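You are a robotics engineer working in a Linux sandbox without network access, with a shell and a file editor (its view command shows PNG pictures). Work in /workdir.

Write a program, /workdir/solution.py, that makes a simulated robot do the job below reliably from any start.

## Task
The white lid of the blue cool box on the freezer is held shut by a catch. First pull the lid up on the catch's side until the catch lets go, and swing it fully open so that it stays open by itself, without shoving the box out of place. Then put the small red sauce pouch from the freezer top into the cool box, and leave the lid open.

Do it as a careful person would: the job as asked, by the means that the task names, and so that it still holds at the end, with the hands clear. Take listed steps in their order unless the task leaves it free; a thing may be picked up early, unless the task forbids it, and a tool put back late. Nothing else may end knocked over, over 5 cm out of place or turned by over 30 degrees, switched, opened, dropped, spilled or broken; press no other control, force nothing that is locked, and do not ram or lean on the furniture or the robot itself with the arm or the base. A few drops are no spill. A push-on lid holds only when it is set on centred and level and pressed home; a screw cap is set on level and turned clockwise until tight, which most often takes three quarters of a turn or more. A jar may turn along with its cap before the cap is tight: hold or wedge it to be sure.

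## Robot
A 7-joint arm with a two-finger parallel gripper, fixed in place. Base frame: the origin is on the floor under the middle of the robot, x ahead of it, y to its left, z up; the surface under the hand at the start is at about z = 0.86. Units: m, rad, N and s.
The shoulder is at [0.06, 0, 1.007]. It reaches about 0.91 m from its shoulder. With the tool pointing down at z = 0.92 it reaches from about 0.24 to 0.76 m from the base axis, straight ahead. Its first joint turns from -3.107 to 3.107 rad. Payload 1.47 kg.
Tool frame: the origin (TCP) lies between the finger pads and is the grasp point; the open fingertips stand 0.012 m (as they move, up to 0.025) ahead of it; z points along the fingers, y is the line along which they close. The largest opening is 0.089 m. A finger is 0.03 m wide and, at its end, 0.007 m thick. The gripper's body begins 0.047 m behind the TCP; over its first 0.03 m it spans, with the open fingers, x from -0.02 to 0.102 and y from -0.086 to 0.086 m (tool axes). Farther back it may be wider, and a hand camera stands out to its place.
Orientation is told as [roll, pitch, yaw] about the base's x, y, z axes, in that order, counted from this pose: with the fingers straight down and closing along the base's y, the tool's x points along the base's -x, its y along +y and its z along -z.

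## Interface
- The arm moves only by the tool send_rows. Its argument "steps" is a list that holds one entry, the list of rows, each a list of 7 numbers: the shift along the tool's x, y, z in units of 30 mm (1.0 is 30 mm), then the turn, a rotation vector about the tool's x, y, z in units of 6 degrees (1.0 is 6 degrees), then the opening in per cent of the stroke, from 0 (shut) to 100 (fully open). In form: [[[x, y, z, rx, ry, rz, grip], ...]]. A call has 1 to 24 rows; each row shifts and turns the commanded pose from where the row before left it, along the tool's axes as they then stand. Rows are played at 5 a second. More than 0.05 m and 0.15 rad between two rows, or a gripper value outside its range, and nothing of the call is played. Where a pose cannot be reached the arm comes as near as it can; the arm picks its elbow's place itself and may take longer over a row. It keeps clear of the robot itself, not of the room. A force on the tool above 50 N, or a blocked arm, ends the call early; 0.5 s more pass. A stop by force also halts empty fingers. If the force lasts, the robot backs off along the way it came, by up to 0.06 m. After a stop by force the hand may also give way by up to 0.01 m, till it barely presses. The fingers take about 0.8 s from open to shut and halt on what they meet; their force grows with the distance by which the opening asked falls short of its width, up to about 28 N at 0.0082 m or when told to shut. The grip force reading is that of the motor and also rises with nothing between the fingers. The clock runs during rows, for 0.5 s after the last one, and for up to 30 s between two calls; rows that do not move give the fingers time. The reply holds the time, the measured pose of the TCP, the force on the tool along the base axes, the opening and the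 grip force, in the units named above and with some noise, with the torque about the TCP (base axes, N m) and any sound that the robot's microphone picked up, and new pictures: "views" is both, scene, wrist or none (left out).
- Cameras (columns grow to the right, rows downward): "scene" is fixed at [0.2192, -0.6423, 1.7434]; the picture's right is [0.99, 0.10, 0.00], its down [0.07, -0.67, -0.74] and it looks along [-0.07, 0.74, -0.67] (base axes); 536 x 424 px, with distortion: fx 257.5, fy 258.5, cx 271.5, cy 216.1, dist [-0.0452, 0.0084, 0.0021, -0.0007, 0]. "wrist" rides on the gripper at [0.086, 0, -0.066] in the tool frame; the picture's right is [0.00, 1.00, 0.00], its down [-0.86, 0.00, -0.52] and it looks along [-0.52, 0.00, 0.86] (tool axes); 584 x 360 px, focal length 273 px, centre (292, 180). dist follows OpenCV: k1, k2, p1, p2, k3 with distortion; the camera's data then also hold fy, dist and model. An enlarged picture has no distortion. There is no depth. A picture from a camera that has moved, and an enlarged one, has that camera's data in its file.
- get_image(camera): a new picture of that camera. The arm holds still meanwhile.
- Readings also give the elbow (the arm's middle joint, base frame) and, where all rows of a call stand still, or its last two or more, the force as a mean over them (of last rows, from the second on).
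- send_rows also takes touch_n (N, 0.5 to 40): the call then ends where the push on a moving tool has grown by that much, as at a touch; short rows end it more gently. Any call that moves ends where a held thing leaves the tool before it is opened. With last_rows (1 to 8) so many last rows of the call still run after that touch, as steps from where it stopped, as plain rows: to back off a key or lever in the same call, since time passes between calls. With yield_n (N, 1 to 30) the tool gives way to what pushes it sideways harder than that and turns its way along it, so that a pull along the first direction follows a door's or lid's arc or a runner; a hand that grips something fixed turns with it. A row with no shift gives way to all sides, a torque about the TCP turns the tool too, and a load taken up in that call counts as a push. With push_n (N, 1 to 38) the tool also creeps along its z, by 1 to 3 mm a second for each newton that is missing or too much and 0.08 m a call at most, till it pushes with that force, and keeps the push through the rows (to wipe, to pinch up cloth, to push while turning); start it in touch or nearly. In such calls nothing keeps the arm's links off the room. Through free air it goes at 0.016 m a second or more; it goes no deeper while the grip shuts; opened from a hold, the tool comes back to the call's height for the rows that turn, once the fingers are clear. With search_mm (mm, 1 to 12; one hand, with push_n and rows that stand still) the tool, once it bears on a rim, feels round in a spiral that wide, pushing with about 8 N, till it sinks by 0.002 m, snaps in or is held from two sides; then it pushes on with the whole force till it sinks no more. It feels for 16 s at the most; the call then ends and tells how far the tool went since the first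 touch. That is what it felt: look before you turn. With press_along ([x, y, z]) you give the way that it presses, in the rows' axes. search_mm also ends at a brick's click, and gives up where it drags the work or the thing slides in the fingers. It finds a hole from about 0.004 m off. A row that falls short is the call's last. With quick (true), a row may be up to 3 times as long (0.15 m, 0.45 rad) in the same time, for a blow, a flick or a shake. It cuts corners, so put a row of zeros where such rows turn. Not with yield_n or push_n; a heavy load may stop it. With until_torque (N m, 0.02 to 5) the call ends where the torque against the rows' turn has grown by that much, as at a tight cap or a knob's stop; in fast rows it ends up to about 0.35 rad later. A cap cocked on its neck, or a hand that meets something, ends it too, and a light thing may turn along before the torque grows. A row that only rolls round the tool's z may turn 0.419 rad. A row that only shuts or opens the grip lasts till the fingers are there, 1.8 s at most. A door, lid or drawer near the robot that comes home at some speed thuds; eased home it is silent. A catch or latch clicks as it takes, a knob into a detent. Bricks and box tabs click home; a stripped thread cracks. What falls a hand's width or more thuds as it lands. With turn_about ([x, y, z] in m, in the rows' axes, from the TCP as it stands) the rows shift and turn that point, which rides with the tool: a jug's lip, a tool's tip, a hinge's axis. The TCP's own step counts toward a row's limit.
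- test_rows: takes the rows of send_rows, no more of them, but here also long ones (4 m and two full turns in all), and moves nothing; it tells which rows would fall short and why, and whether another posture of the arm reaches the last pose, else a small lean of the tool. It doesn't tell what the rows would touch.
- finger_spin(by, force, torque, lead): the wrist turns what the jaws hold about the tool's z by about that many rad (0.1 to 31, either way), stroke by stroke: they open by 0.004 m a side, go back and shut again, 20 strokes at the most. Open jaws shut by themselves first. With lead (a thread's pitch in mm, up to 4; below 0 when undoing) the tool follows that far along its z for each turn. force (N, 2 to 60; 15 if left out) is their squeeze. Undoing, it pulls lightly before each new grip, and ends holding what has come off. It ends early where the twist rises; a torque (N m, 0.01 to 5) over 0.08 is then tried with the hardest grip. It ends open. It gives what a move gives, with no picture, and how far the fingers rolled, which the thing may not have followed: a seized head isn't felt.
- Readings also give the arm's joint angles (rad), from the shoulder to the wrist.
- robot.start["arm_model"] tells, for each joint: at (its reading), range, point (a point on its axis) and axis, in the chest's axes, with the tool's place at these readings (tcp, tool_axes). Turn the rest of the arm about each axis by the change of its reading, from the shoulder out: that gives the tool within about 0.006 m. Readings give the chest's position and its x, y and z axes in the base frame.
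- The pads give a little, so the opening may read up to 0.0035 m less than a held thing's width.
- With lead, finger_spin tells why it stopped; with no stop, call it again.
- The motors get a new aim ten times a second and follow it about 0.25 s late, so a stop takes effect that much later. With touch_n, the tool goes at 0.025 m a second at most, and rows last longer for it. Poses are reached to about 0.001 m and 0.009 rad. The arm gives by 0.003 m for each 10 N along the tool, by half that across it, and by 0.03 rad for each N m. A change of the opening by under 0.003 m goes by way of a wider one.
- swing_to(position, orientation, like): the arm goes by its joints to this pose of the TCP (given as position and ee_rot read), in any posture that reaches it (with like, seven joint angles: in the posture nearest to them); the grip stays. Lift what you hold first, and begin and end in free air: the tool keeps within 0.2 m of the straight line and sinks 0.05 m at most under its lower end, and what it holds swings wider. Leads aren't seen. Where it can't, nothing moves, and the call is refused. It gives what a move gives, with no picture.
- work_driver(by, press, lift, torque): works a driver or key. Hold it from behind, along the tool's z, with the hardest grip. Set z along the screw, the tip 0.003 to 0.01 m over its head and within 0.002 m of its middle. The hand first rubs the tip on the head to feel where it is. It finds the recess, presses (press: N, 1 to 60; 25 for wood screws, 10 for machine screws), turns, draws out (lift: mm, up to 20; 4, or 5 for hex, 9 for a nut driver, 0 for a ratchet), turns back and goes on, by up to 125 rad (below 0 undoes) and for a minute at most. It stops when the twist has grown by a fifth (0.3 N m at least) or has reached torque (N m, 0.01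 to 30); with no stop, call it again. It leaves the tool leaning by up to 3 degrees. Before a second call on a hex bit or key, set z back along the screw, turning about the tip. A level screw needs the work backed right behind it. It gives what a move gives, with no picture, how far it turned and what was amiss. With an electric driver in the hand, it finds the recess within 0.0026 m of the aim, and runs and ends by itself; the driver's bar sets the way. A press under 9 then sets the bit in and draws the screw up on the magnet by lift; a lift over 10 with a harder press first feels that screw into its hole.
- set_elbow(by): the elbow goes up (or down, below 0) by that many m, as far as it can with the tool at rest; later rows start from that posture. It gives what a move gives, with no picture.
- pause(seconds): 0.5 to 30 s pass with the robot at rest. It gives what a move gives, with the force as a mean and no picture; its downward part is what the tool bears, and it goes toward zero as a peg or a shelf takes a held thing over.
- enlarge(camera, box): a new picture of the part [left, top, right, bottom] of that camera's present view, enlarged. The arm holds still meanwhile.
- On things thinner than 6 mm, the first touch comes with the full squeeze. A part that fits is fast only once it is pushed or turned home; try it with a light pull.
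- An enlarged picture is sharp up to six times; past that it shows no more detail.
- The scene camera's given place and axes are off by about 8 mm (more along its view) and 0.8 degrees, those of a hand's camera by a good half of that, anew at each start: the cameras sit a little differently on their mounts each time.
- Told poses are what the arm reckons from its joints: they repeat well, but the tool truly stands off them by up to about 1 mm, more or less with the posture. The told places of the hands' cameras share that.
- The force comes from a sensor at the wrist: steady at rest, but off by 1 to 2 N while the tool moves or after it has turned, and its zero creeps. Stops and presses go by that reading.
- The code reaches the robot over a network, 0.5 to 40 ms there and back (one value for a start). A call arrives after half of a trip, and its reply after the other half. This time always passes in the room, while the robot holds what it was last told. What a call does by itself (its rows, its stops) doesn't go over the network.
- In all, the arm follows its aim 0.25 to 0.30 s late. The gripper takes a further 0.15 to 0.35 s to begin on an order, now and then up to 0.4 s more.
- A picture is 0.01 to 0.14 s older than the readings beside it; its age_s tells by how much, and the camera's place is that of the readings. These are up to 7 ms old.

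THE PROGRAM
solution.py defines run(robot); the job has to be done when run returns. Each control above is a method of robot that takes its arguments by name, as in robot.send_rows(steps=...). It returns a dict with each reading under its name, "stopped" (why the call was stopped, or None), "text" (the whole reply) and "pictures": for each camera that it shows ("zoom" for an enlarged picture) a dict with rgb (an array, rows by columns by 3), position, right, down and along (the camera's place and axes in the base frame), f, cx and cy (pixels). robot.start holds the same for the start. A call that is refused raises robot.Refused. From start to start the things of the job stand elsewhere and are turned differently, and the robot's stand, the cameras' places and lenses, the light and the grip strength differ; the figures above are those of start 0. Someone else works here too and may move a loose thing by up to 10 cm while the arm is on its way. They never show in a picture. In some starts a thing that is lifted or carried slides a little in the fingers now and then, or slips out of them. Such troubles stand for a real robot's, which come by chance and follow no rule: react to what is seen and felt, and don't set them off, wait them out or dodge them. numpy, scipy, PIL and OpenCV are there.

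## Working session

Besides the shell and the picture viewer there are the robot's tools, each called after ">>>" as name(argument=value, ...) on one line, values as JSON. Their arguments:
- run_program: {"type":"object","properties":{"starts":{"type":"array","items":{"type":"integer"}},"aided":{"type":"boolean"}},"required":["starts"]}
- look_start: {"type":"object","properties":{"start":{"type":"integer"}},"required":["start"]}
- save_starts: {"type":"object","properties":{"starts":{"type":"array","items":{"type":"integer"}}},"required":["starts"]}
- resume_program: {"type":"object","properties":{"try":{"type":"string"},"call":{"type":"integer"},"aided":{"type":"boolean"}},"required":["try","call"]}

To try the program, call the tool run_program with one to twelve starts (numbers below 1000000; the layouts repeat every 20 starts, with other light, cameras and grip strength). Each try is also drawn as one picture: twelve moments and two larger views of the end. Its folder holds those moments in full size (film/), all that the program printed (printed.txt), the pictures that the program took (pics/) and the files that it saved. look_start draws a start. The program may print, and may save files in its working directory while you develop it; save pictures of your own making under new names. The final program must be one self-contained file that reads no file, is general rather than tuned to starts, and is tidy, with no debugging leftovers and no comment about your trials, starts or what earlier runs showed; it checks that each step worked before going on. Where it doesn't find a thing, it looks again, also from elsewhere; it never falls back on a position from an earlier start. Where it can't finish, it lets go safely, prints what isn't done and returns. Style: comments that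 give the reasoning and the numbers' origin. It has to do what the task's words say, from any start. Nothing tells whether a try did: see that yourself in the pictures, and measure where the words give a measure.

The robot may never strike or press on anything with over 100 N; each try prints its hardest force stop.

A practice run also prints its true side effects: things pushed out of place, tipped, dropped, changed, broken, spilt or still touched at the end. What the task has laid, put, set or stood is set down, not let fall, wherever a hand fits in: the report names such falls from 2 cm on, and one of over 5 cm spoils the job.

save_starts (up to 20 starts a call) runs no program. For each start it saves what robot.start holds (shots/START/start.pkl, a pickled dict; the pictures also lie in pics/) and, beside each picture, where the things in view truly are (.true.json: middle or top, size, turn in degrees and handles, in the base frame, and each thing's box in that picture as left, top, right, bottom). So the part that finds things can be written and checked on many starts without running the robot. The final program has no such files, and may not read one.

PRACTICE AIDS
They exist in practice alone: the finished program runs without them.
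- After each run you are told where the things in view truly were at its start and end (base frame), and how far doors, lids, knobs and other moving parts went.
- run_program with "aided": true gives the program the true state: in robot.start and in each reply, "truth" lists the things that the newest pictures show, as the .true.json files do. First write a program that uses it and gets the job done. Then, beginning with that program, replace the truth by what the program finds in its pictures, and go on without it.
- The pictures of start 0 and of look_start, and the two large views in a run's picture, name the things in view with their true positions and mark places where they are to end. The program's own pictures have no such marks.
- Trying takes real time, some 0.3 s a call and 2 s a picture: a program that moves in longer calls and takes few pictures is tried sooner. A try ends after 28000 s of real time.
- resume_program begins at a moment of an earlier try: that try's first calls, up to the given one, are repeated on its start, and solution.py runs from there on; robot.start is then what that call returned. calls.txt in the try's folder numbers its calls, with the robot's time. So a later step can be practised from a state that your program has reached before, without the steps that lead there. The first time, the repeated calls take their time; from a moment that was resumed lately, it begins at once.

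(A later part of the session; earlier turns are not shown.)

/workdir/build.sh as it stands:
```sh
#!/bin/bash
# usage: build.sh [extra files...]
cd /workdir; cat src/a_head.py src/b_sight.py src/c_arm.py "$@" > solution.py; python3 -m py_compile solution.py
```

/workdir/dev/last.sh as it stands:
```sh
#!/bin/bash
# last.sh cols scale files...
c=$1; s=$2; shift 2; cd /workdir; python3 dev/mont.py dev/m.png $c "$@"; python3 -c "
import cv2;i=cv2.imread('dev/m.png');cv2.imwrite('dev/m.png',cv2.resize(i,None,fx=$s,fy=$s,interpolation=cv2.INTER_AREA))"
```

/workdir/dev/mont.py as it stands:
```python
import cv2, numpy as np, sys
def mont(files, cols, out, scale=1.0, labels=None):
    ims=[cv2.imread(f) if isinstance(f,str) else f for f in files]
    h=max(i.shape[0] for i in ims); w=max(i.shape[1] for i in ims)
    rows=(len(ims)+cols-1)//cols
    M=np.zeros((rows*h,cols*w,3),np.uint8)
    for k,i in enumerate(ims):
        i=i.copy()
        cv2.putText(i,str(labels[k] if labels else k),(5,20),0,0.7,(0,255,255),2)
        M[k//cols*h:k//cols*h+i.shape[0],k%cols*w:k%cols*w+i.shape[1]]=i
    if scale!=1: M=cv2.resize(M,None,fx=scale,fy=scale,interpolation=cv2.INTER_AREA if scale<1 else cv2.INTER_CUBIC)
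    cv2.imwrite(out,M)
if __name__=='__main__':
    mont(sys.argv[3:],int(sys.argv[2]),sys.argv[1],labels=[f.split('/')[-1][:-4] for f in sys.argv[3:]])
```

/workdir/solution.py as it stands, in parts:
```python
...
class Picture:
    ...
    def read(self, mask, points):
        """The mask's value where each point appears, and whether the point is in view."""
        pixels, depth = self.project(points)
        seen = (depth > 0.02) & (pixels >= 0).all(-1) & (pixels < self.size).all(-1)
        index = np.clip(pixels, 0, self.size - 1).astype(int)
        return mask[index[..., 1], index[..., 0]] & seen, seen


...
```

>>> run_program(starts=[160,163,164,165,166,168,169,170,171,172,173,174])

```text
start 160: the program ran to its end; ended at 120 s after 77 calls; force stops 0; side effects: none; picture: runs/028_start160/film.png
truly, at the start (base frame, m): cool box lid middle [0.506, 0.277, 1.187], turned to -0.0 degrees (shut 0.0, open 105.0); small chilli sauce pouch middle [0.522, 0.095, 0.92], turned -163.0 degrees; cool box middle [0.508, 0.278, 1.005], turned 0.0 degrees
truly, at the end (base frame, m): cool box lid middle [0.505, 0.475, 1.268], turned to 105.0 degrees (shut 0.0, open 105.0); cool box middle [0.508, 0.277, 1.005], turned 0.0 degrees
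truly, parts that move: cool box lid turns from 0 (shut) to 105 (open) degrees: -0 at the start, -0 to 105 on the way, 105 at the end; cool box handle turns from -96 (shut) to 96 (open) degrees: -96 at the start, -96 to -96 on the way, -96 at the end; left freezer lid turns from 0 (shut) to 56 (open) degrees: -0 at the start, -0 to -0 on the way, -0 at the end; left chest thermostat dial turns from 0 (shut) to 180 (open) degrees: 90 at the start, 90 to 90 on the way, 90 at the end

start 163: the program ran to its end; ended at 122 s after 77 calls; force stops 0; side effects: none; picture: runs/028_start163/film.png
truly, at the start (base frame, m): cool box lid middle [0.456, 0.277, 1.187], turned to -0.0 degrees (shut 0.0, open 105.0); small chilli sauce pouch middle [0.477, -0.276, 0.92], turned -83.0 degrees; cool box middle [0.458, 0.278, 1.005], turned 0.0 degrees; cool box handle middle [0.454, 0.413, 1.085], turned to -96.0 degrees (shut -96.0, open 96.0)
truly, at the end (base frame, m): cool box lid middle [0.455, 0.475, 1.268], turned to 105.0 degrees (shut 0.0, open 105.0); small chilli sauce pouch middle [0.443, 0.281, 0.947]; cool box middle [0.458, 0.277, 1.005], turned 0.0 degrees
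truly, parts that move: cool box lid turns from 0 (shut) to 105 (open) degrees: -0 at the start, -0 to 105 on the way, 105 at the end; cool box handle turns from -96 (shut) to 96 (open) degrees: -96 at the start, -96 to -96 on the way, -96 at the end; left carton flap turns from 0 (shut) to 190 (open) degrees: 234.1 at the start, 234.1 to 234.1 on the way, 234.1 at the end; front carton flap turns from 0 (shut) to 190 (open) degrees: 255.9 at the start, 255.9 to 255.9 on the way, 255.9 at the end

start 164: the program ran to its end; ended at 123 s after 77 calls; force stops 0; side effects: none; picture: runs/028_start164/film.png
truly, at the start (base frame, m): cool box lid middle [0.589, -0.127, 1.187], turned to -0.0 degrees (shut 0.0, open 105.0); small chilli sauce pouch middle [0.338, -0.432, 0.92], turned 49.0 degrees; cool box middle [0.59, -0.127, 1.005], turned -45.0 degrees; cool box handle middle [0.684, -0.029, 1.085], turned to -96.0 degrees (shut -96.0, open 96.0)
truly, at the end (base frame, m): cool box lid middle [0.729, 0.014, 1.268], turned to 105.0 degrees (shut 0.0, open 105.0); small chilli sauce pouch middle [0.597, -0.109, 0.947]; cool box middle [0.59, -0.128, 1.005], turned -45.0 degrees
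truly, parts that move: cool box lid turns from 0 (shut) to 105 (open) degrees: -0 at the start, -0 to 105 on the way, 105 at the end; cool box handle turns from -96 (shut) to 96 (open) degrees: -96 at the start, -96 to -96 on the way, -96 at the end; left carton flap turns from 0 (shut) to 190 (open) degrees: 234.1 at the start, 234.1 to 234.1 on the way, 234.1 at the end; left freezer lid turns from 0 (shut) to 56 (open) degrees: -0 at the start, -0 to -0 on the way, -0 at the end

start 165: the program ran to its end; ended at 179 s after 117 calls; force stops 0; side effects: none; picture: runs/028_start165/film.png
truly, at the start (base frame, m): cool box lid middle [0.456, 0.427, 1.187], turned to -0.0 degrees (shut 0.0, open 105.0); small chilli sauce pouch middle [0.511, 0.252, 0.92], turned 4.0 degrees; cool box middle [0.458, 0.428, 1.005], turned 0.0 degrees
truly, at the end (base frame, m): cool box lid middle [0.455, 0.625, 1.268], turned to 105.0 degrees (shut 0.0, open 105.0); cool box middle [0.458, 0.427, 1.005], turned 0.0 degrees
truly, parts that move: cool box lid turns from 0 (shut) to 105 (open) degrees: -0 at the start, -0 to 105 on the way, 105 at the end; cool box handle turns from -96 (shut) to 96 (open) degrees: -96 at the start, -96 to -96 on the way, -96 at the end; left freezer lid turns from 0 (shut) to 56 (open) degrees: -0 at the start, -0 to -0 on the way, -0 at the end; left chest thermostat dial turns from 0 (shut) to 180 (open) degrees: 90 at the start, 90 to 90 on the way, 90 at the end

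start 166: the program ran to its end; ended at 132 s after 81 calls; force stops 0; side effects: none; picture: runs/028_start166/film.png
truly, at the start (base frame, m): cool box lid middle [0.553, -0.162, 1.187], turned to -0.0 degrees (shut 0.0, open 105.0); small chilli sauce pouch middle [0.128, -0.397, 0.92], turned 24.0 degrees; cool box middle [0.555, -0.163, 1.005], turned -45.0 degrees; cool box handle middle [0.649, -0.064, 1.085], turned to -96.0 degrees (shut -96.0, open 96.0)
truly, at the end (base frame, m): cool box lid middle [0.693, -0.021, 1.268], turned to 105.0 degrees (shut 0.0, open 105.0); small chilli sauce pouch middle [0.566, -0.155, 0.947]; cool box middle [0.555, -0.163, 1.005], turned -45.0 degrees
truly, parts that move: cool box lid turns from 0 (shut) to 105 (open) degrees: -0 at the start, -0 to 105 on the way, 105 at the end; cool box handle turns from -96 (shut) to 96 (open) degrees: -96 at the start, -96 to -96 on the way, -96 at the end; left chest thermostat dial turns from 0 (shut) to 180 (open) degrees: 90 at the start, 90 to 90 on the way, 90 at the end

start 168: the program ran to its end; ended at 155 s after 101 calls; force stops 0; side effects: none; picture: runs/028_start168/film.png
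truly, at the start (base frame, m): cool box lid middle [0.456, 0.227, 1.187], turned to -0.0 degrees (shut 0.0, open 105.0); small chilli sauce pouch middle [0.485, -0.157, 0.92], turned 33.0 degrees; cool box middle [0.458, 0.228, 1.005], turned 0.0 degrees; cool box handle middle [0.454, 0.363, 1.085], turned to -96.0 degrees (shut -96.0, open 96.0)
truly, at the end (base frame, m): cool box lid middle [0.455, 0.425, 1.268], turned to 105.0 degrees (shut 0.0, open 105.0); small chilli sauce pouch middle [0.438, 0.22, 0.947]; cool box middle [0.458, 0.227, 1.005], turned 0.0 degrees
truly, parts that move: cool box lid turns from 0 (shut) to 105 (open) degrees: -0 at the start, -0 to 105 on the way, 105 at the end; cool box handle turns from -96 (shut) to 96 (open) degrees: -96 at the start, -96 to -96 on the way, -96 at the end; left carton flap turns from 0 (shut) to 190 (open) degrees: 234.1 at the start, 234.1 to 234.1 on the way, 234.1 at the end; left freezer lid turns from 0 (shut) to 56 (open) degrees: -0 at the start, -0 to -0 on the way, -0 at the end

start 169: the program ran to its end; ended at 117 s after 75 calls; force stops 0; side effects: none; picture: runs/028_start169/film.png
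truly, at the start (base frame, m): cool box lid middle [0.506, 0.277, 1.187], turned to -0.0 degrees (shut 0.0, open 105.0); small chilli sauce pouch middle [0.575, -0.002, 0.92], turned 67.0 degrees; cool box middle [0.508, 0.278, 1.005], turned 0.0 degrees
truly, at the end (base frame, m): cool box lid middle [0.505, 0.475, 1.268], turned to 105.0 degrees (shut 0.0, open 105.0); cool box middle [0.508, 0.277, 1.005], turned 0.0 degrees
truly, parts that move: cool box lid turns from 0 (shut) to 105 (open) degrees: -0 at the start, -0 to 105 on the way, 105 at the end; cool box handle turns from -96 (shut) to 96 (open) degrees: -96 at the start, -96 to -96 on the way, -96 at the end; left freezer lid turns from 0 (shut) to 56 (open) degrees: -0 at the start, -0 to -0 on the way, -0 at the end

start 170: the program ran to its end; ended at 118 s after 74 calls; force stops 0; side effects: none; picture: runs/028_start170/film.png
truly, at the start (base frame, m): cool box lid middle [0.456, 0.277, 1.187], turned to -0.0 degrees (shut 0.0, open 105.0); small chilli sauce pouch middle [0.474, -0.259, 0.92], turned -60.0 degrees; cool box middle [0.458, 0.278, 1.005], turned 0.0 degrees
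truly, at the end (base frame, m): cool box lid middle [0.455, 0.475, 1.268], turned to 105.0 degrees (shut 0.0, open 105.0); small chilli sauce pouch middle [0.441, 0.283, 0.947]; cool box middle [0.458, 0.277, 1.005], turned 0.0 degrees
truly, parts that move: cool box lid turns from 0 (shut) to 105 (open) degrees: -0 at the start, -0 to 105 on the way, 105 at the end; cool box handle turns from -96 (shut) to 96 (open) degrees: -96 at the start, -96 to -96 on the way, -96 at the end; left carton flap turns from 0 (shut) to 190 (open) degrees: 234.1 at the start, 234.1 to 234.1 on the way, 234.1 at the end; front carton flap turns from 0 (shut) to 190 (open) degrees: 255.9 at the start, 255.9 to 255.9 on the way, 255.9 at the end; left chest thermostat dial turns from 0 (shut) to 180 (open) degrees: 90 at the start, 90 to 90 on the way, 90 at the end

start 171: the program ran to its end; ended at 121 s after 74 calls; force stops 0; side effects: none; picture: runs/028_start171/film.png
truly, at the start (base frame, m): cool box lid middle [0.506, 0.277, 1.187], turned to -0.0 degrees (shut 0.0, open 105.0); small chilli sauce pouch middle [0.378, -0.218, 0.92], turned 174.0 degrees; cool box middle [0.508, 0.278, 1.005], turned 0.0 degrees
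truly, at the end (base frame, m): cool box lid middle [0.505, 0.475, 1.268], turned to 105.0 degrees (shut 0.0, open 105.0); small chilli sauce pouch middle [0.494, 0.285, 0.947]; cool box middle [0.508, 0.277, 1.005], turned 0.0 degrees
truly, parts that move: cool box lid turns from 0 (shut) to 105 (open) degrees: -0 at the start, -0 to 105 on the way, 105 at the end; cool box handle turns from -96 (shut) to 96 (open) degrees: -96 at the start, -96 to -96 on the way, -96 at the end; left chest thermostat dial turns from 0 (shut) to 180 (open) degrees: 90 at the start, 90 to 90 on the way, 90 at the end

start 172: the program ran to its end; ended at 120 s after 74 calls; force stops 0; side effects: none; picture: runs/028_start172/film.png
truly, at the start (base frame, m): cool box lid middle [0.506, 0.327, 1.187], turned to -0.0 degrees (shut 0.0, open 105.0); small chilli sauce pouch middle [0.501, -0.262, 0.92], turned 157.0 degrees; cool box middle [0.508, 0.328, 1.005], turned 0.0 degrees
truly, at the end (base frame, m): cool box lid middle [0.505, 0.525, 1.268], turned to 105.0 degrees (shut 0.0, open 105.0); small chilli sauce pouch middle [0.483, 0.327, 0.947]; cool box middle [0.508, 0.327, 1.005], turned 0.0 degrees
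truly, parts that move: cool box lid turns from 0 (shut) to 105 (open) degrees: -0 at the start, -0 to 105 on the way, 105 at the end; cool box handle turns from -96 (shut) to 96 (open) degrees: -96 at the start, -96 to -96 on the way, -96 at the end; left carton flap turns from 0 (shut) to 190 (open) degrees: 234.1 at the start, 234.1 to 234.1 on the way, 234.1 at the end; front carton flap turns from 0 (shut) to 190 (open) degrees: 255.9 at the start, 255.9 to 255.9 on the way, 255.9 at the end

start 173: the program ran to its end; ended at 130 s after 80 calls; force stops 0; side effects: none; picture: runs/028_start173/film.png
truly, at the start (base frame, m): cool box lid middle [0.456, 0.277, 1.187], turned to -0.0 degrees (shut 0.0, open 105.0); small chilli sauce pouch middle [0.397, 0.069, 0.92], turned -175.0 degrees; cool box middle [0.458, 0.278, 1.005], turned 0.0 degrees; cool box handle middle [0.454, 0.413, 1.085], turned to -96.0 degrees (shut -96.0, open 96.0)
truly, at the end (base frame, m): cool box lid middle [0.455, 0.475, 1.268], turned to 105.0 degrees (shut 0.0, open 105.0); small chilli sauce pouch middle [0.466, 0.247, 0.947]; cool box middle [0.458, 0.277, 1.005], turned 0.0 degrees
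truly, parts that move: cool box lid turns from 0 (shut) to 105 (open) degrees: -0 at the start, -0 to 105 on the way, 105 at the end; cool box handle turns from -96 (shut) to 96 (open) degrees: -96 at the start, -96 to -96 on the way, -96 at the end; left chest thermostat dial turns from 0 (shut) to 180 (open) degrees: 90 at the start, 90 to 90 on the way, 90 at the end

start 174: the program ran to its end; ended at 123 s after 79 calls; force stops 0; side effects: none; picture: runs/028_start174/film.png
truly, at the start (base frame, m): cool box lid middle [0.506, 0.277, 1.187], turned to -0.0 degrees (shut 0.0, open 105.0); small chilli sauce pouch middle [0.582, -0.164, 0.92], turned -127.0 degrees; cool box middle [0.508, 0.278, 1.005], turned 0.0 degrees
truly, at the end (base frame, m): cool box lid middle [0.505, 0.475, 1.268], turned to 105.0 degrees (shut 0.0, open 105.0); small chilli sauce pouch middle [0.481, 0.272, 0.947]; cool box middle [0.508, 0.277, 1.005], turned 0.0 degrees
truly, parts that move: cool box lid turns from 0 (shut) to 105 (open) degrees: -0 at the start, -0 to 105 on the way, 105 at the end; cool box handle turns from -96 (shut) to 96 (open) degrees: -96 at the start, -96 to -96 on the way, -96 at the end; left carton flap turns from 0 (shut) to 190 (open) degrees: 234.1 at the start, 234.1 to 234.1 on the way, 234.1 at the end; left freezer lid turns from 0 (shut) to 56 (open) degrees: -0 at the start, -0 to -0 on the way, -0 at the end
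```

```bash
cd /workdir && python dev/sum.py 028 | cut -c1-200; grep -h -A1 'fit_pouch' runs/02[578]*/log.txt | grep -c NONE; for s in 160 165 169; do ls runs/028_start$s/pics/*wrist.png | tail -n 2 | head -n 1; done > dev/l.txt; for s in 026_start140 026_start145 026_start147 027_start156 023_start116 025_start120; do ls runs/$s/pics/*wrist.png | tail -n 2 | head -n 1; done >> dev/l.txt; dev/last.sh 3 0.7 $(cat dev/l.txt)
```

```text
028_start160 touch lift find take raise set put pouch=T | 
028_start163 touch lift find take raise set put pouch=T | 
028_start164 touch lift find take raise set put pouch=T | 
028_start165 touch lift find take raise put set rest find take raise set put pouch=T | 
028_start166 touch lift find take raise set put pouch=T | #11 REFUSED it found no way there; nothing moved; #77 REFUSED it found no way there; nothing moved
028_start168 touch lift find take raise! find take raise set put pouch=T | #53 STOP stopped in row 1: the held thing left the tool; the commande
028_start169 touch lift find take raise set put pouch=T | 
028_start170 touch lift find take raise set put pouch=T | 
028_start171 touch lift find take raise set put pouch=T | 
028_start172 touch lift find take raise set put pouch=T | 
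028_start173 touch lift find take raise set put pouch=T | 
028_start174 touch lift find take raise set put pouch=T | #10 REFUSED it found no way there; nothing moved
0
```

View /workdir/dev/m.png

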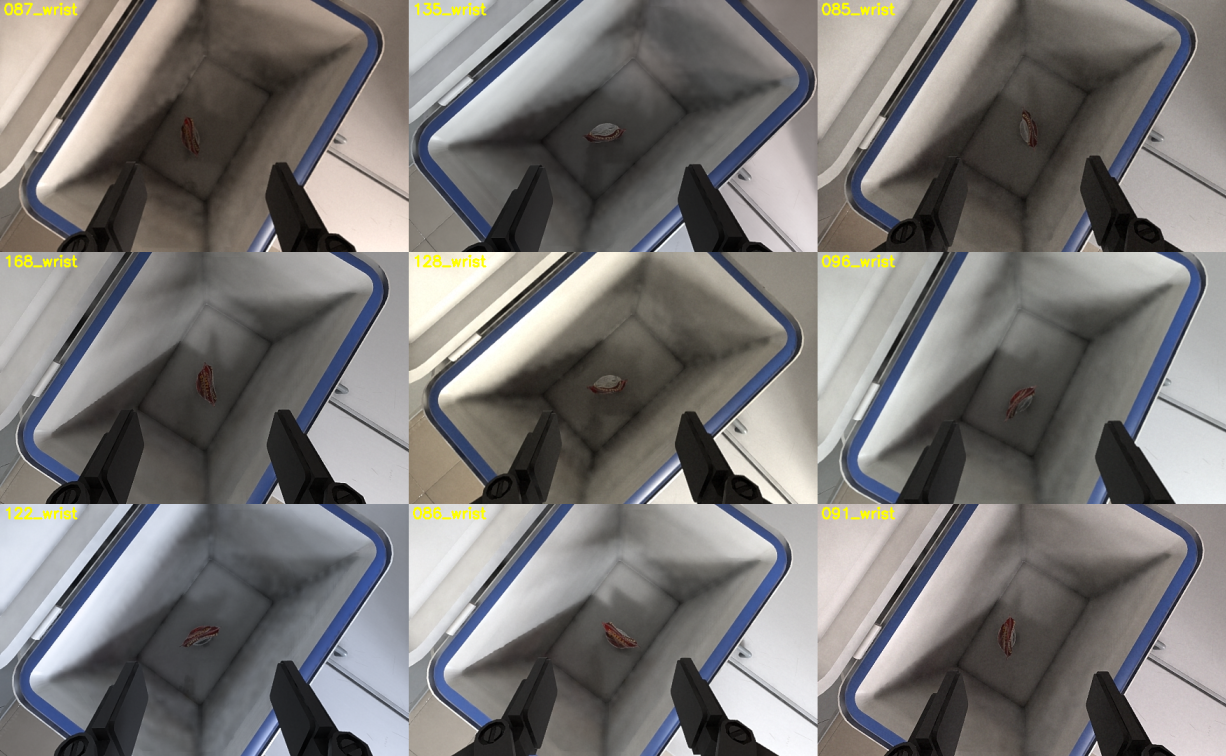

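```bash
cd /workdir && cat dev/topple.py | head -30; ./build.sh src/d_job.py dev/wrap.py dev/topple.py
```

```text
_lift=Job.lift_pouch; _n=[0]
def _l(self):
    r=_lift(self)
    if _n[0]>2 or not self.holds(): return r
    _n[0]+=1
    arm=self.arm; rng=np.random.default_rng(int(arm.robot.start['pictures']['wrist']['rgb'].sum())+_n[0])
    for _ in range(400):
        p=self.box.to_base([rng.uniform(-.08,.03),rng.uniform(-.38,-.26),.17])
        R=turn(UP,rng.uniform(-3,3))@arm.R@turn([1,0,0],rng.choice([-1,1])*1.5)
        if arm.model.play(arm.joints,[(p,R)],self.room(0.0),hand_points(STROKE))>.02: break
    else: return r
    arm.glide([(p,R)]); arm.fingers(STROKE); self.grasp=None; self.pouch=Pouch(*arm.p[:2],0.,True)
    arm.shift(.05*UP)
    if _spy.truth[_PO]['centre'][2]<.9: _n[0]=9
    _say('>> TOPPLED',_n[0])
    return False
Job.lift_pouch=_l
```

>>> run_program(starts=[62,65,70,79], aided=true)

```text
start 62: the program ran to its end; ended at 163 s after 104 calls; force stops 0; side effects: none; picture: runs/029_start62/film.png
truly, at the start (base frame, m): cool box lid middle [0.518, -0.127, 1.187], turned to -0.0 degrees (shut 0.0, open 105.0); small chilli sauce pouch middle [0.3, -0.424, 0.92], turned 171.0 degrees; cool box middle [0.52, -0.127, 1.005], turned -45.0 degrees; cool box handle middle [0.613, -0.029, 1.085], turned to -96.0 degrees (shut -96.0, open 96.0)
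truly, at the end (base frame, m): cool box lid middle [0.658, 0.014, 1.268], turned to 105.0 degrees (shut 0.0, open 105.0); small chilli sauce pouch middle [0.504, -0.104, 0.901]; cool box middle [0.519, -0.128, 1.005], turned -45.0 degrees
truly, parts that move: cool box lid turns from 0 (shut) to 105 (open) degrees: -0 at the start, -0 to 105 on the way, 105 at the end; cool box handle turns from -96 (shut) to 96 (open) degrees: -96 at the start, -96 to -96 on the way, -96 at the end; left carton flap turns from 0 (shut) to 190 (open) degrees: 234.1 at the start, 234.1 to 234.1 on the way, 234.1 at the end; left freezer lid turns from 0 (shut) to 56 (open) degrees: -0 at the start, -0 to -0 on the way, -0 at the end

start 65: the program ran to its end; ended at 218 s after 135 calls; force stops 0; side effects: none; picture: runs/029_start65/film.png
truly, at the start (base frame, m): cool box lid middle [0.456, 0.427, 1.187], turned to -0.0 degrees (shut 0.0, open 105.0); small chilli sauce pouch middle [0.511, 0.252, 0.92], turned 4.0 degrees; cool box middle [0.458, 0.428, 1.005], turned 0.0 degrees
truly, at the end (base frame, m): cool box lid middle [0.455, 0.625, 1.268], turned to 105.0 degrees (shut 0.0, open 105.0); cool box middle [0.458, 0.427, 1.005], turned 0.0 degrees
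truly, parts that move: cool box lid turns from 0 (shut) to 105 (open) degrees: -0 at the start, -0 to 105 on the way, 105 at the end; left freezer lid turns from 0 (shut) to 56 (open) degrees: -0 at the start, -0 to -0 on the way, -0 at the end; left chest thermostat dial turns from 0 (shut) to 180 (open) degrees: 90 at the start, 90 to 90 on the way, 90 at the end; cool box handle turns from -96 (shut) to 96 (open) degrees: -96 at the start, -96 to -96 on the way, -96 at the end

start 70: the program ran to its end; ended at 252 s after 162 calls; force stops 0; side effects: none; picture: runs/029_start70/film.png
truly, at the start (base frame, m): cool box lid middle [0.456, 0.277, 1.187], turned to -0.0 degrees (shut 0.0, open 105.0); small chilli sauce pouch middle [0.474, -0.259, 0.92], turned -60.0 degrees; cool box middle [0.458, 0.278, 1.005], turned 0.0 degrees
truly, at the end (base frame, m): cool box lid middle [0.455, 0.475, 1.268], turned to 105.0 degrees (shut 0.0, open 105.0); small chilli sauce pouch middle [0.433, 0.286, 0.901]; cool box middle [0.458, 0.277, 1.005], turned 0.0 degrees
truly, parts that move: cool box lid turns from 0 (shut) to 105 (open) degrees: -0 at the start, -0 to 105 on the way, 105 at the end; cool box handle turns from -96 (shut) to 96 (open) degrees: -96 at the start, -96 to -96 on the way, -96 at the end; left carton flap turns from 0 (shut) to 190 (open) degrees: 234.1 at the start, 234.1 to 234.1 on the way, 234.1 at the end; front carton flap turns from 0 (shut) to 190 (open) degrees: 255.9 at the start, 255.9 to 255.9 on the way, 255.9 at the end; left freezer lid turns from 0 (shut) to 56 (open) degrees: -0 at the start, -0 to -0 on the way, -0 at the end

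start 79: the program ran to its end; ended at 237 s after 154 calls; force stops 0; side effects: none; picture: runs/029_start79/film.png
truly, at the start (base frame, m): cool box lid middle [0.303, 0.483, 1.187], turned to -0.0 degrees (shut 0.0, open 105.0); small chilli sauce pouch middle [0.361, 0.258, 0.92], turned -40.0 degrees; cool box middle [0.304, 0.484, 1.005], turned 45.0 degrees
truly, at the end (base frame, m): cool box lid middle [0.163, 0.623, 1.268], turned to 105.0 degrees (shut 0.0, open 105.0); small chilli sauce pouch middle [0.287, 0.46, 0.901]; cool box middle [0.305, 0.484, 1.005], turned 45.0 degrees
truly, parts that move: cool box lid turns from 0 (shut) to 105 (open) degrees: -0 at the start, -0 to 105 on the way, 105 at the end; cool box handle turns from -96 (shut) to 96 (open) degrees: -96 at the start, -96 to -96 on the way, -96 at the end; left freezer lid turns from 0 (shut) to 56 (open) degrees: -0 at the start, -0 to -0 on the way, -0 at the end
```

```bash
cd /workdir && python dev/sum.py 029 | cut -d'|' -f1; ./build.sh src/d_job.py && python -c "import solution" && awk 'length>100' solution.py | wc -l && wc -l solution.py && grep -n -i 'truth\|open(\|pickle\|print(\|start [0-9]\|debug\|trial' solution.py; sed -n '/def grasps/,/# -* carrying it/p' solution.py; python - <<'EOF'
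import ast,re
s=open('/workdir/solution.py').read(); t=ast.parse(s)
names=[n.name for n in ast.walk(t) if isinstance(n,(ast.FunctionDef,ast.ClassDef))]+[x.id for n in t.body if isinstance(n,ast.Assign) for tg in n.targets for x in ast.walk(tg) if isinstance(x,ast.Name)]
print('used once only:',[n for n in set(names) if len(re.findall(r'\b'+n+r'\b',s))<2])
EOF
```

```text
029_start62 touch lift find take raise find take raise set put pouch=T 
029_start65 touch lift find take raise find take raise find take raise set put pouch=T 
029_start70 touch lift find take raise find take raise find take raise find take raise set put pouch=T 
029_start79 touch lift find take raise find take raise find take raise! find take raise set put pouch=T 
0
1266 solution.py
752:        # The band is 0.258 m from the hinge. The tips start 2 mm off it, and once they are
1266:        print(f"Not done: {', '.join(step for step in steps if not steps[step])} ({why})")
    def grasps(self, like, within=np.pi):
        """The grasps with room that are turned no more than given from these axes, best first.

        Each comes with the posture to begin it from: in line with it and, beside the box, as
        far back as it takes to get the hand clear of the rim.
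        """
        model, room = self.arm.model, self.room(0.0)

        def angle(grasp):
            return np.linalg.norm(rotvec(like.T @ grasp.R))

        def best_first(grasps):
            grasps = [grasp for grasp in grasps
                      if angle(grasp) <= within and not any(map(grasp.is_like, self.blocked))]
            return sorted(grasps, key=lambda grasp: grasp.cost + 0.5 * angle(grasp))

        from_top = [] if self.pouch.lying else best_first(top_grasps(self.pouch))
        from_side = best_first(side_grasps(self.pouch))
        for margin, grasp in [*product((0.008, 0.003), from_top), *product((0.003,), from_side)]:
            hand = hand_points(grasp.opening)
            if room.distance(hand @ grasp.R.T + grasp.p).min() < margin:
                continue
            starts = map(grasp.short_by, (0.07, 0.12, 0.17, 0.22))
            posture = next(model.roomy_postures(starts, self.room()), None)
            # The last joint keeps 0.6 rad in hand for the turns that follow.
            if (posture is not None and abs(posture[6]) < 2.4
                    and model.play(posture, grasp.way_in(), room, hand) > margin):
                yield grasp, posture

    def holds(self):
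        """Whether the fingers squeeze and are kept apart."""
        return self.grasp is not None and self.arm.gap > self.grasp.squeeze + EMPTY

    def take_pouch(self):
        """Close in on the pouch, looking again on the way. Returns whether it is held."""
        arm = self.arm
        for grasp, posture in islice(self.grasps(arm.R), 10):
            if arm.travel(posture, self.room()):
                break
        else:
            raise Stuck("the pouch is where the hand cannot take it")
        arm.fingers(grasp.opening)
        # Found a second time in a disputed place, it has not been moved: the close look erred.
        place = self.pouch.middle
        confirmed = any(np.linalg.norm(place - other) < 0.01 for other in self.doubted)
        for last in (False, True):
            if not (self.see_pouch(arm.look(), afresh=False) or confirmed):
                self.doubted.append(place)
                break
            better = next(self.grasps(grasp.R, 0.6), None)
            if better is None:
                break
            grasp, posture = better
            arm.opening = grasp.opening
            way = grasp.way_in() if last else [grasp.short_by(0.012)]
            # The hand turns into line first: turning would upset the reading of a touch.
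            if not arm.glide([(arm.p, grasp.R)]):
                arm.glide(way, touch_n=2.5)
            if not arm.is_at(*way[-1], 0.008):
                if not grasp.from_top:      # that low, the freezer's handle can be in the way
                    self.blocked.append(grasp)
                break
            if last:
                self.grasp = grasp
                arm.fingers(grasp.squeeze)
                if self.holds():
                    return True
                self.grasp = None
                arm.fingers(grasp.opening)
        arm.glide([grasp.short_by(0.012), arm.model.pose(posture)[:2]])
        return False

    # ------------------------------------------------------------ carrying it
used once only: ['run']
```

>>> run_program(starts=[200,201,202,203,204,205,206,207,208,209])

```text
start 200: the program ran to its end; ended at 122 s after 77 calls; force stops 0; side effects: none; picture: runs/030_start200/film.png
truly, at the start (base frame, m): cool box lid middle [0.506, 0.277, 1.187], turned to -0.0 degrees (shut 0.0, open 105.0); small chilli sauce pouch middle [0.522, 0.095, 0.92], turned -163.0 degrees; cool box middle [0.508, 0.278, 1.005], turned 0.0 degrees
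truly, at the end (base frame, m): cool box lid middle [0.505, 0.475, 1.268], turned to 105.0 degrees (shut 0.0, open 105.0); cool box middle [0.508, 0.277, 1.005], turned 0.0 degrees
truly, parts that move: cool box lid turns from 0 (shut) to 105 (open) degrees: -0 at the start, -0 to 105 on the way, 105 at the end; cool box handle turns from -96 (shut) to 96 (open) degrees: -96 at the start, -96 to -96 on the way, -96 at the end; left freezer lid turns from 0 (shut) to 56 (open) degrees: -0 at the start, -0 to -0 on the way, -0 at the end; left chest thermostat dial turns from 0 (shut) to 180 (open) degrees: 90 at the start, 90 to 90 on the way, 90 at the end

start 201: the program ran to its end; ended at 126 s after 77 calls; force stops 0; side effects: none; picture: runs/030_start201/film.png
truly, at the start (base frame, m): cool box lid middle [0.518, -0.127, 1.187], turned to -0.0 degrees (shut 0.0, open 105.0); small chilli sauce pouch middle [0.239, -0.514, 0.92], turned -45.0 degrees; cool box middle [0.52, -0.127, 1.005], turned -45.0 degrees; cool box handle middle [0.613, -0.029, 1.085], turned to -96.0 degrees (shut -96.0, open 96.0)
truly, at the end (base frame, m): cool box lid middle [0.658, 0.014, 1.268], turned to 105.0 degrees (shut 0.0, open 105.0); small chilli sauce pouch middle [0.494, -0.111, 0.947]; cool box middle [0.519, -0.128, 1.005], turned -45.0 degrees
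truly, parts that move: cool box lid turns from 0 (shut) to 105 (open) degrees: -0 at the start, -0 to 105 on the way, 105 at the end; cool box handle turns from -96 (shut) to 96 (open) degrees: -96 at the start, -96 to -96 on the way, -96 at the end; left carton flap turns from 0 (shut) to 190 (open) degrees: 234.1 at the start, 234.1 to 234.1 on the way, 234.1 at the end; left freezer lid turns from 0 (shut) to 56 (open) degrees: -0 at the start, -0 to -0 on the way, -0 at the end

start 202: the program ran to its end; ended at 122 s after 78 calls; force stops 0; side effects: none; picture: runs/030_start202/film.png
truly, at the start (base frame, m): cool box lid middle [0.518, -0.127, 1.187], turned to -0.0 degrees (shut 0.0, open 105.0); small chilli sauce pouch middle [0.3, -0.424, 0.92], turned 171.0 degrees; cool box middle [0.52, -0.127, 1.005], turned -45.0 degrees; cool box handle middle [0.613, -0.029, 1.085], turned to -96.0 degrees (shut -96.0, open 96.0)
truly, at the end (base frame, m): cool box lid middle [0.658, 0.014, 1.268], turned to 105.0 degrees (shut 0.0, open 105.0); small chilli sauce pouch middle [0.499, -0.103, 0.947]; cool box middle [0.519, -0.128, 1.005], turned -45.0 degrees
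truly, parts that move: cool box lid turns from 0 (shut) to 105 (open) degrees: -0 at the start, -0 to 105 on the way, 105 at the end; cool box handle turns from -96 (shut) to 96 (open) degrees: -96 at the start, -96 to -96 on the way, -96 at the end; left freezer lid turns from 0 (shut) to 56 (open) degrees: -0 at the start, -0 to -0 on the way, -0 at the end

start 203: the program ran to its end; ended at 119 s after 75 calls; force stops 0; side effects: none; picture: runs/030_start203/film.png
truly, at the start (base frame, m): cool box lid middle [0.456, 0.277, 1.187], turned to -0.0 degrees (shut 0.0, open 105.0); small chilli sauce pouch middle [0.477, -0.276, 0.92], turned -83.0 degrees; cool box middle [0.458, 0.278, 1.005], turned 0.0 degrees; cool box handle middle [0.454, 0.413, 1.085], turned to -96.0 degrees (shut -96.0, open 96.0)
truly, at the end (base frame, m): cool box lid middle [0.455, 0.475, 1.268], turned to 105.0 degrees (shut 0.0, open 105.0); small chilli sauce pouch middle [0.438, 0.287, 0.947]; cool box middle [0.458, 0.277, 1.005], turned 0.0 degrees
truly, parts that move: cool box lid turns from 0 (shut) to 105 (open) degrees: -0 at the start, -0 to 105 on the way, 105 at the end; cool box handle turns from -96 (shut) to 96 (open) degrees: -96 at the start, -96 to -96 on the way, -96 at the end; left carton flap turns from 0 (shut) to 190 (open) degrees: 234.1 at the start, 234.1 to 234.1 on the way, 234.1 at the end; front carton flap turns from 0 (shut) to 190 (open) degrees: 255.9 at the start, 255.9 to 255.9 on the way, 255.9 at the end

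start 204: the program ran to its end; ended at 128 s after 80 calls; force stops 0; side effects: none; picture: runs/030_start204/film.png
truly, at the start (base frame, m): cool box lid middle [0.589, -0.127, 1.187], turned to -0.0 degrees (shut 0.0, open 105.0); small chilli sauce pouch middle [0.338, -0.432, 0.92], turned 49.0 degrees; cool box middle [0.59, -0.127, 1.005], turned -45.0 degrees; cool box handle middle [0.684, -0.029, 1.085], turned to -96.0 degrees (shut -96.0, open 96.0)
truly, at the end (base frame, m): cool box lid middle [0.729, 0.014, 1.268], turned to 105.0 degrees (shut 0.0, open 105.0); small chilli sauce pouch middle [0.601, -0.115, 0.947]; cool box middle [0.59, -0.128, 1.005], turned -45.0 degrees
truly, parts that move: cool box lid turns from 0 (shut) to 105 (open) degrees: -0 at the start, -0 to 105 on the way, 105 at the end; cool box handle turns from -96 (shut) to 96 (open) degrees: -96 at the start, -96 to -96 on the way, -96 at the end; left carton flap turns from 0 (shut) to 190 (open) degrees: 234.1 at the start, 234.1 to 234.1 on the way, 234.1 at the end; left freezer lid turns from 0 (shut) to 56 (open) degrees: -0 at the start, -0 to -0 on the way, -0 at the end

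start 205: the program ran to its end; ended at 224 s after 146 calls; force stops 0; side effects: none; picture: runs/030_start205/film.png
truly, at the start (base frame, m): cool box lid middle [0.456, 0.427, 1.187], turned to -0.0 degrees (shut 0.0, open 105.0); small chilli sauce pouch middle [0.511, 0.252, 0.92], turned 4.0 degrees; cool box middle [0.458, 0.428, 1.005], turned 0.0 degrees
truly, at the end (base frame, m): cool box lid middle [0.455, 0.625, 1.268], turned to 105.0 degrees (shut 0.0, open 105.0); cool box middle [0.458, 0.427, 1.005], turned 0.0 degrees
truly, parts that move: cool box lid turns from 0 (shut) to 105 (open) degrees: -0 at the start, -0 to 105 on the way, 105 at the end; cool box handle turns from -96 (shut) to 96 (open) degrees: -96 at the start, -96 to -96 on the way, -96 at the end; left freezer lid turns from 0 (shut) to 56 (open) degrees: -0 at the start, -0 to -0 on the way, -0 at the end; left chest thermostat dial turns from 0 (shut) to 180 (open) degrees: 90 at the start, 90 to 90 on the way, 90 at the end; left carton flap turns from 0 (shut) to 190 (open) degrees: 234.1 at the start, 234.1 to 234.1 on the way, 234.1 at the end

start 206: the program ran to its end; ended at 134 s after 81 calls; force stops 0; side effects: none; picture: runs/030_start206/film.png
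truly, at the start (base frame, m): cool box lid middle [0.553, -0.162, 1.187], turned to -0.0 degrees (shut 0.0, open 105.0); small chilli sauce pouch middle [0.128, -0.397, 0.92], turned 24.0 degrees; cool box middle [0.555, -0.163, 1.005], turned -45.0 degrees; cool box handle middle [0.649, -0.064, 1.085], turned to -96.0 degrees (shut -96.0, open 96.0)
truly, at the end (base frame, m): cool box lid middle [0.693, -0.021, 1.268], turned to 105.0 degrees (shut 0.0, open 105.0); small chilli sauce pouch middle [0.569, -0.14, 0.947]; cool box middle [0.555, -0.163, 1.005], turned -45.0 degrees
truly, parts that move: cool box lid turns from 0 (shut) to 105 (open) degrees: -0 at the start, -0 to 105 on the way, 105 at the end; cool box handle turns from -96 (shut) to 96 (open) degrees: -96 at the start, -96 to -96 on the way, -96 at the end; left chest thermostat dial turns from 0 (shut) to 180 (open) degrees: 90 at the start, 90 to 90 on the way, 90 at the end

start 207: the program ran to its end; ended at 122 s after 78 calls; force stops 0; side effects: none; picture: runs/030_start207/film.png
truly, at the start (base frame, m): cool box lid middle [0.553, -0.162, 1.187], turned to -0.0 degrees (shut 0.0, open 105.0); small chilli sauce pouch middle [0.402, -0.353, 0.92], turned 101.0 degrees; cool box middle [0.555, -0.163, 1.005], turned -45.0 degrees; cool box handle middle [0.649, -0.064, 1.085], turned to -96.0 degrees (shut -96.0, open 96.0)
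truly, at the end (base frame, m): cool box lid middle [0.693, -0.021, 1.268], turned to 105.0 degrees (shut 0.0, open 105.0); small chilli sauce pouch middle [0.543, -0.147, 0.947]; cool box middle [0.555, -0.163, 1.005], turned -45.0 degrees
truly, parts that move: cool box lid turns from 0 (shut) to 105 (open) degrees: -0 at the start, -0 to 105 on the way, 105 at the end; cool box handle turns from -96 (shut) to 96 (open) degrees: -96 at the start, -96 to -96 on the way, -96 at the end; left freezer lid turns from 0 (shut) to 56 (open) degrees: -0 at the start, -0 to -0 on the way, -0 at the end

start 208: the program ran to its end; ended at 119 s after 76 calls; force stops 0; side effects: none; picture: runs/030_start208/film.png
truly, at the start (base frame, m): cool box lid middle [0.456, 0.227, 1.187], turned to -0.0 degrees (shut 0.0, open 105.0); small chilli sauce pouch middle [0.485, -0.157, 0.92], turned 33.0 degrees; cool box middle [0.458, 0.228, 1.005], turned 0.0 degrees; cool box handle middle [0.454, 0.363, 1.085], turned to -96.0 degrees (shut -96.0, open 96.0)
truly, at the end (base frame, m): cool box lid middle [0.455, 0.425, 1.268], turned to 105.0 degrees (shut 0.0, open 105.0); small chilli sauce pouch middle [0.45, 0.221, 0.947]; cool box middle [0.458, 0.227, 1.005], turned 0.0 degrees
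truly, parts that move: cool box lid turns from 0 (shut) to 105 (open) degrees: -0 at the start, -0 to 105 on the way, 105 at the end; cool box handle turns from -96 (shut) to 96 (open) degrees: -96 at the start, -96 to -96 on the way, -96 at the end; left carton flap turns from 0 (shut) to 190 (open) degrees: 234.1 at the start, 234.1 to 234.1 on the way, 234.1 at the end; left freezer lid turns from 0 (shut) to 56 (open) degrees: -0 at the start, -0 to -0 on the way, -0 at the end

start 209: the program ran to its end; ended at 119 s after 75 calls; force stops 0; side effects: none; picture: runs/030_start209/film.png
truly, at the start (base frame, m): cool box lid middle [0.506, 0.277, 1.187], turned to -0.0 degrees (shut 0.0, open 105.0); small chilli sauce pouch middle [0.575, -0.002, 0.92], turned 67.0 degrees; cool box middle [0.508, 0.278, 1.005], turned 0.0 degrees
truly, at the end (base frame, m): cool box lid middle [0.505, 0.475, 1.268], turned to 105.0 degrees (shut 0.0, open 105.0); small chilli sauce pouch middle [0.489, 0.256, 0.947]; cool box middle [0.508, 0.277, 1.005], turned 0.0 degrees
truly, parts that move: cool box lid turns from 0 (shut) to 105 (open) degrees: -0 at the start, -0 to 105 on the way, 105 at the end; cool box handle turns from -96 (shut) to 96 (open) degrees: -96 at the start, -96 to -96 on the way, -96 at the end; left freezer lid turns from 0 (shut) to 56 (open) degrees: -0 at the start, -0 to -0 on the way, -0 at the end
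```

>>> run_program(starts=[210,211,212,213,214,215,216,217,218,219])

```text
start 210: the program ran to its end; ended at 189 s after 128 calls; force stops 0; side effects: none; picture: runs/031_start210/film.png
truly, at the start (base frame, m): cool box lid middle [0.456, 0.277, 1.187], turned to -0.0 degrees (shut 0.0, open 105.0); small chilli sauce pouch middle [0.474, -0.259, 0.92], turned -60.0 degrees; cool box middle [0.458, 0.278, 1.005], turned 0.0 degrees
truly, at the end (base frame, m): cool box lid middle [0.455, 0.475, 1.268], turned to 105.0 degrees (shut 0.0, open 105.0); small chilli sauce pouch middle [0.44, 0.29, 0.947]; cool box middle [0.458, 0.277, 1.005], turned 0.0 degrees
truly, parts that move: cool box lid turns from 0 (shut) to 105 (open) degrees: -0 at the start, -0 to 105 on the way, 105 at the end; cool box handle turns from -96 (shut) to 96 (open) degrees: -96 at the start, -96 to -96 on the way, -96 at the end; left carton flap turns from 0 (shut) to 190 (open) degrees: 234.1 at the start, 234.1 to 234.1 on the way, 234.1 at the end; front carton flap turns from 0 (shut) to 190 (open) degrees: 255.9 at the start, 255.9 to 255.9 on the way, 255.9 at the end; left chest thermostat dial turns from 0 (shut) to 180 (open) degrees: 90 at the start, 90 to 90 on the way, 90 at the end

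start 211: the program ran to its end; ended at 120 s after 74 calls; force stops 0; side effects: none; picture: runs/031_start211/film.png
truly, at the start (base frame, m): cool box lid middle [0.506, 0.277, 1.187], turned to -0.0 degrees (shut 0.0, open 105.0); small chilli sauce pouch middle [0.378, -0.218, 0.92], turned 174.0 degrees; cool box middle [0.508, 0.278, 1.005], turned 0.0 degrees
truly, at the end (base frame, m): cool box lid middle [0.505, 0.475, 1.268], turned to 105.0 degrees (shut 0.0, open 105.0); small chilli sauce pouch middle [0.492, 0.284, 0.947]; cool box middle [0.508, 0.277, 1.005], turned 0.0 degrees
truly, parts that move: cool box lid turns from 0 (shut) to 105 (open) degrees: -0 at the start, -0 to 105 on the way, 105 at the end; cool box handle turns from -96 (shut) to 96 (open) degrees: -96 at the start, -96 to -96 on the way, -96 at the end; left chest thermostat dial turns from 0 (shut) to 180 (open) degrees: 90 at the start, 90 to 90 on the way, 90 at the end

start 212: the program ran to its end; ended at 123 s after 75 calls; force stops 0; side effects: none; picture: runs/031_start212/film.png
truly, at the start (base frame, m): cool box lid middle [0.506, 0.327, 1.187], turned to -0.0 degrees (shut 0.0, open 105.0); small chilli sauce pouch middle [0.501, -0.262, 0.92], turned 157.0 degrees; cool box middle [0.508, 0.328, 1.005], turned 0.0 degrees
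truly, at the end (base frame, m): cool box lid middle [0.505, 0.525, 1.268], turned to 105.0 degrees (shut 0.0, open 105.0); small chilli sauce pouch middle [0.498, 0.334, 0.947]; cool box middle [0.508, 0.327, 1.005], turned 0.0 degrees
truly, parts that move: cool box lid turns from 0 (shut) to 105 (open) degrees: -0 at the start, -0 to 105 on the way, 105 at the end; cool box handle turns from -96 (shut) to 96 (open) degrees: -96 at the start, -96 to -96 on the way, -96 at the end; left carton flap turns from 0 (shut) to 190 (open) degrees: 234.1 at the start, 234.1 to 234.1 on the way, 234.1 at the end; front carton flap turns from 0 (shut) to 190 (open) degrees: 255.9 at the start, 255.9 to 255.9 on the way, 255.9 at the end; left chest thermostat dial turns from 0 (shut) to 180 (open) degrees: 90 at the start, 90 to 90 on the way, 90 at the end

start 213: the program ran to its end; ended at 129 s after 80 calls; force stops 0; side effects: none; picture: runs/031_start213/film.png
truly, at the start (base frame, m): cool box lid middle [0.456, 0.277, 1.187], turned to -0.0 degrees (shut 0.0, open 105.0); small chilli sauce pouch middle [0.397, 0.069, 0.92], turned -175.0 degrees; cool box middle [0.458, 0.278, 1.005], turned 0.0 degrees; cool box handle middle [0.454, 0.413, 1.085], turned to -96.0 degrees (shut -96.0, open 96.0)
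truly, at the end (base frame, m): cool box lid middle [0.455, 0.475, 1.268], turned to 105.0 degrees (shut 0.0, open 105.0); small chilli sauce pouch middle [0.463, 0.25, 0.947]; cool box middle [0.458, 0.277, 1.005], turned 0.0 degrees
truly, parts that move: cool box lid turns from 0 (shut) to 105 (open) degrees: -0 at the start, -0 to 105 on the way, 105 at the end; cool box handle turns from -96 (shut) to 96 (open) degrees: -96 at the start, -96 to -96 on the way, -96 at the end

start 214: the program ran to its end; ended at 118 s after 75 calls; force stops 0; side effects: none; picture: runs/031_start214/film.png
truly, at the start (base frame, m): cool box lid middle [0.506, 0.277, 1.187], turned to -0.0 degrees (shut 0.0, open 105.0); small chilli sauce pouch middle [0.582, -0.164, 0.92], turned -127.0 degrees; cool box middle [0.508, 0.278, 1.005], turned 0.0 degrees
truly, at the end (base frame, m): cool box lid middle [0.505, 0.475, 1.268], turned to 105.0 degrees (shut 0.0, open 105.0); small chilli sauce pouch middle [0.484, 0.266, 0.947]; cool box middle [0.508, 0.277, 1.005], turned 0.0 degrees
truly, parts that move: cool box lid turns from 0 (shut) to 105 (open) degrees: -0 at the start, -0 to 105 on the way, 105 at the end; cool box handle turns from -96 (shut) to 96 (open) degrees: -96 at the start, -96 to -96 on the way, -96 at the end; left carton flap turns from 0 (shut) to 190 (open) degrees: 234.1 at the start, 234.1 to 234.1 on the way, 234.1 at the end; left freezer lid turns from 0 (shut) to 56 (open) degrees: -0 at the start, -0 to -0 on the way, -0 at the end; left chest thermostat dial turns from 0 (shut) to 180 (open) degrees: 90 at the start, 90 to 90 on the way, 90 at the end

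start 215: the program ran to its end; ended at 119 s after 75 calls; force stops 0; side effects: none; picture: runs/031_start215/film.png
truly, at the start (base frame, m): cool box lid middle [0.233, 0.553, 1.187], turned to -0.0 degrees (shut 0.0, open 105.0); small chilli sauce pouch middle [0.572, 0.145, 0.92], turned 152.0 degrees; cool box middle [0.233, 0.555, 1.005], turned 45.0 degrees
truly, at the end (base frame, m): cool box lid middle [0.092, 0.693, 1.268], turned to 105.0 degrees (shut 0.0, open 105.0); small chilli sauce pouch middle [0.219, 0.566, 0.947]; cool box middle [0.234, 0.555, 1.005], turned 45.0 degrees
truly, parts that move: cool box lid turns from 0 (shut) to 105 (open) degrees: -0 at the start, -0 to 105 on the way, 105 at the end; cool box handle turns from -96 (shut) to 96 (open) degrees: -96 at the start, -96 to -96 on the way, -96 at the end; left carton flap turns from 0 (shut) to 190 (open) degrees: 234.1 at the start, 234.1 to 234.1 on the way, 234.1 at the end

start 216: the program ran to its end; ended at 166 s after 109 calls; force stops 0; side effects: none; picture: runs/031_start216/film.png
truly, at the start (base frame, m): cool box lid middle [0.506, 0.327, 1.187], turned to -0.0 degrees (shut 0.0, open 105.0); small chilli sauce pouch middle [0.499, 0.127, 0.92], turned -133.0 degrees; cool box middle [0.508, 0.328, 1.005], turned 0.0 degrees
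truly, at the end (base frame, m): cool box lid middle [0.505, 0.525, 1.268], turned to 105.0 degrees (shut 0.0, open 105.0); cool box middle [0.508, 0.327, 1.005], turned 0.0 degrees
truly, parts that move: cool box lid turns from 0 (shut) to 105 (open) degrees: -0 at the start, -0 to 105 on the way, 105 at the end; cool box handle turns from -96 (shut) to 96 (open) degrees: -96 at the start, -96 to -96 on the way, -96 at the end; left freezer lid turns from 0 (shut) to 56 (open) degrees: -0 at the start, -0 to -0 on the way, -0 at the end

start 217: the program ran to its end; ended at 127 s after 79 calls; force stops 0; side effects: none; picture: runs/031_start217/film.png
truly, at the start (base frame, m): cool box lid middle [0.589, -0.127, 1.187], turned to -0.0 degrees (shut 0.0, open 105.0); small chilli sauce pouch middle [0.416, -0.348, 0.92], turned 67.0 degrees; cool box middle [0.59, -0.127, 1.005], turned -45.0 degrees; cool box handle middle [0.684, -0.029, 1.085], turned to -96.0 degrees (shut -96.0, open 96.0)
truly, at the end (base frame, m): cool box lid middle [0.729, 0.014, 1.268], turned to 105.0 degrees (shut 0.0, open 105.0); small chilli sauce pouch middle [0.6, -0.117, 0.947]; cool box middle [0.59, -0.128, 1.005], turned -45.0 degrees
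truly, parts that move: cool box lid turns from 0 (shut) to 105 (open) degrees: -0 at the start, -0 to 105 on the way, 105 at the end; cool box handle turns from -96 (shut) to 96 (open) degrees: -96 at the start, -96 to -96 on the way, -96 at the end; left freezer lid turns from 0 (shut) to 56 (open) degrees: -0 at the start, -0 to -0 on the way, -0 at the end

start 218: the program ran to its end; ended at 119 s after 79 calls; force stops 0; side effects: none; picture: runs/031_start218/film.png
truly, at the start (base frame, m): cool box lid middle [0.506, 0.277, 1.187], turned to -0.0 degrees (shut 0.0, open 105.0); small chilli sauce pouch middle [0.603, -0.234, 0.92], turned -82.0 degrees; cool box middle [0.508, 0.278, 1.005], turned 0.0 degrees; cool box handle middle [0.504, 0.413, 1.085], turned to -96.0 degrees (shut -96.0, open 96.0)
truly, at the end (base frame, m): cool box lid middle [0.505, 0.475, 1.268], turned to 105.0 degrees (shut 0.0, open 105.0); small chilli sauce pouch middle [0.525, 0.262, 0.948]; cool box middle [0.508, 0.277, 1.005], turned 0.0 degrees
truly, parts that move: cool box lid turns from 0 (shut) to 105 (open) degrees: -0 at the start, -0 to 105 on the way, 105 at the end; cool box handle turns from -96 (shut) to 96 (open) degrees: -96 at the start, -96 to -96 on the way, -96 at the end; left carton flap turns from 0 (shut) to 190 (open) degrees: 234.1 at the start, 234.1 to 234.1 on the way, 234.1 at the end; front carton flap turns from 0 (shut) to 190 (open) degrees: 255.9 at the start, 255.9 to 255.9 on the way, 255.9 at the end; left freezer lid turns from 0 (shut) to 56 (open) degrees: -0 at the start, -0 to -0 on the way, -0 at the end

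start 219: the program ran to its end; ended at 124 s after 77 calls; force stops 0; side effects: none; picture: runs/031_start219/film.png
truly, at the start (base frame, m): cool box lid middle [0.303, 0.483, 1.187], turned to -0.0 degrees (shut 0.0, open 105.0); small chilli sauce pouch middle [0.361, 0.258, 0.92], turned -40.0 degrees; cool box middle [0.304, 0.484, 1.005], turned 45.0 degrees
truly, at the end (base frame, m): cool box lid middle [0.163, 0.623, 1.268], turned to 105.0 degrees (shut 0.0, open 105.0); small chilli sauce pouch middle [0.286, 0.503, 0.947]; cool box middle [0.305, 0.484, 1.005], turned 45.0 degrees
truly, parts that move: cool box lid turns from 0 (shut) to 105 (open) degrees: -0 at the start, -0 to 105 on the way, 105 at the end; cool box handle turns from -96 (shut) to 96 (open) degrees: -96 at the start, -96 to -96 on the way, -96 at the end
```

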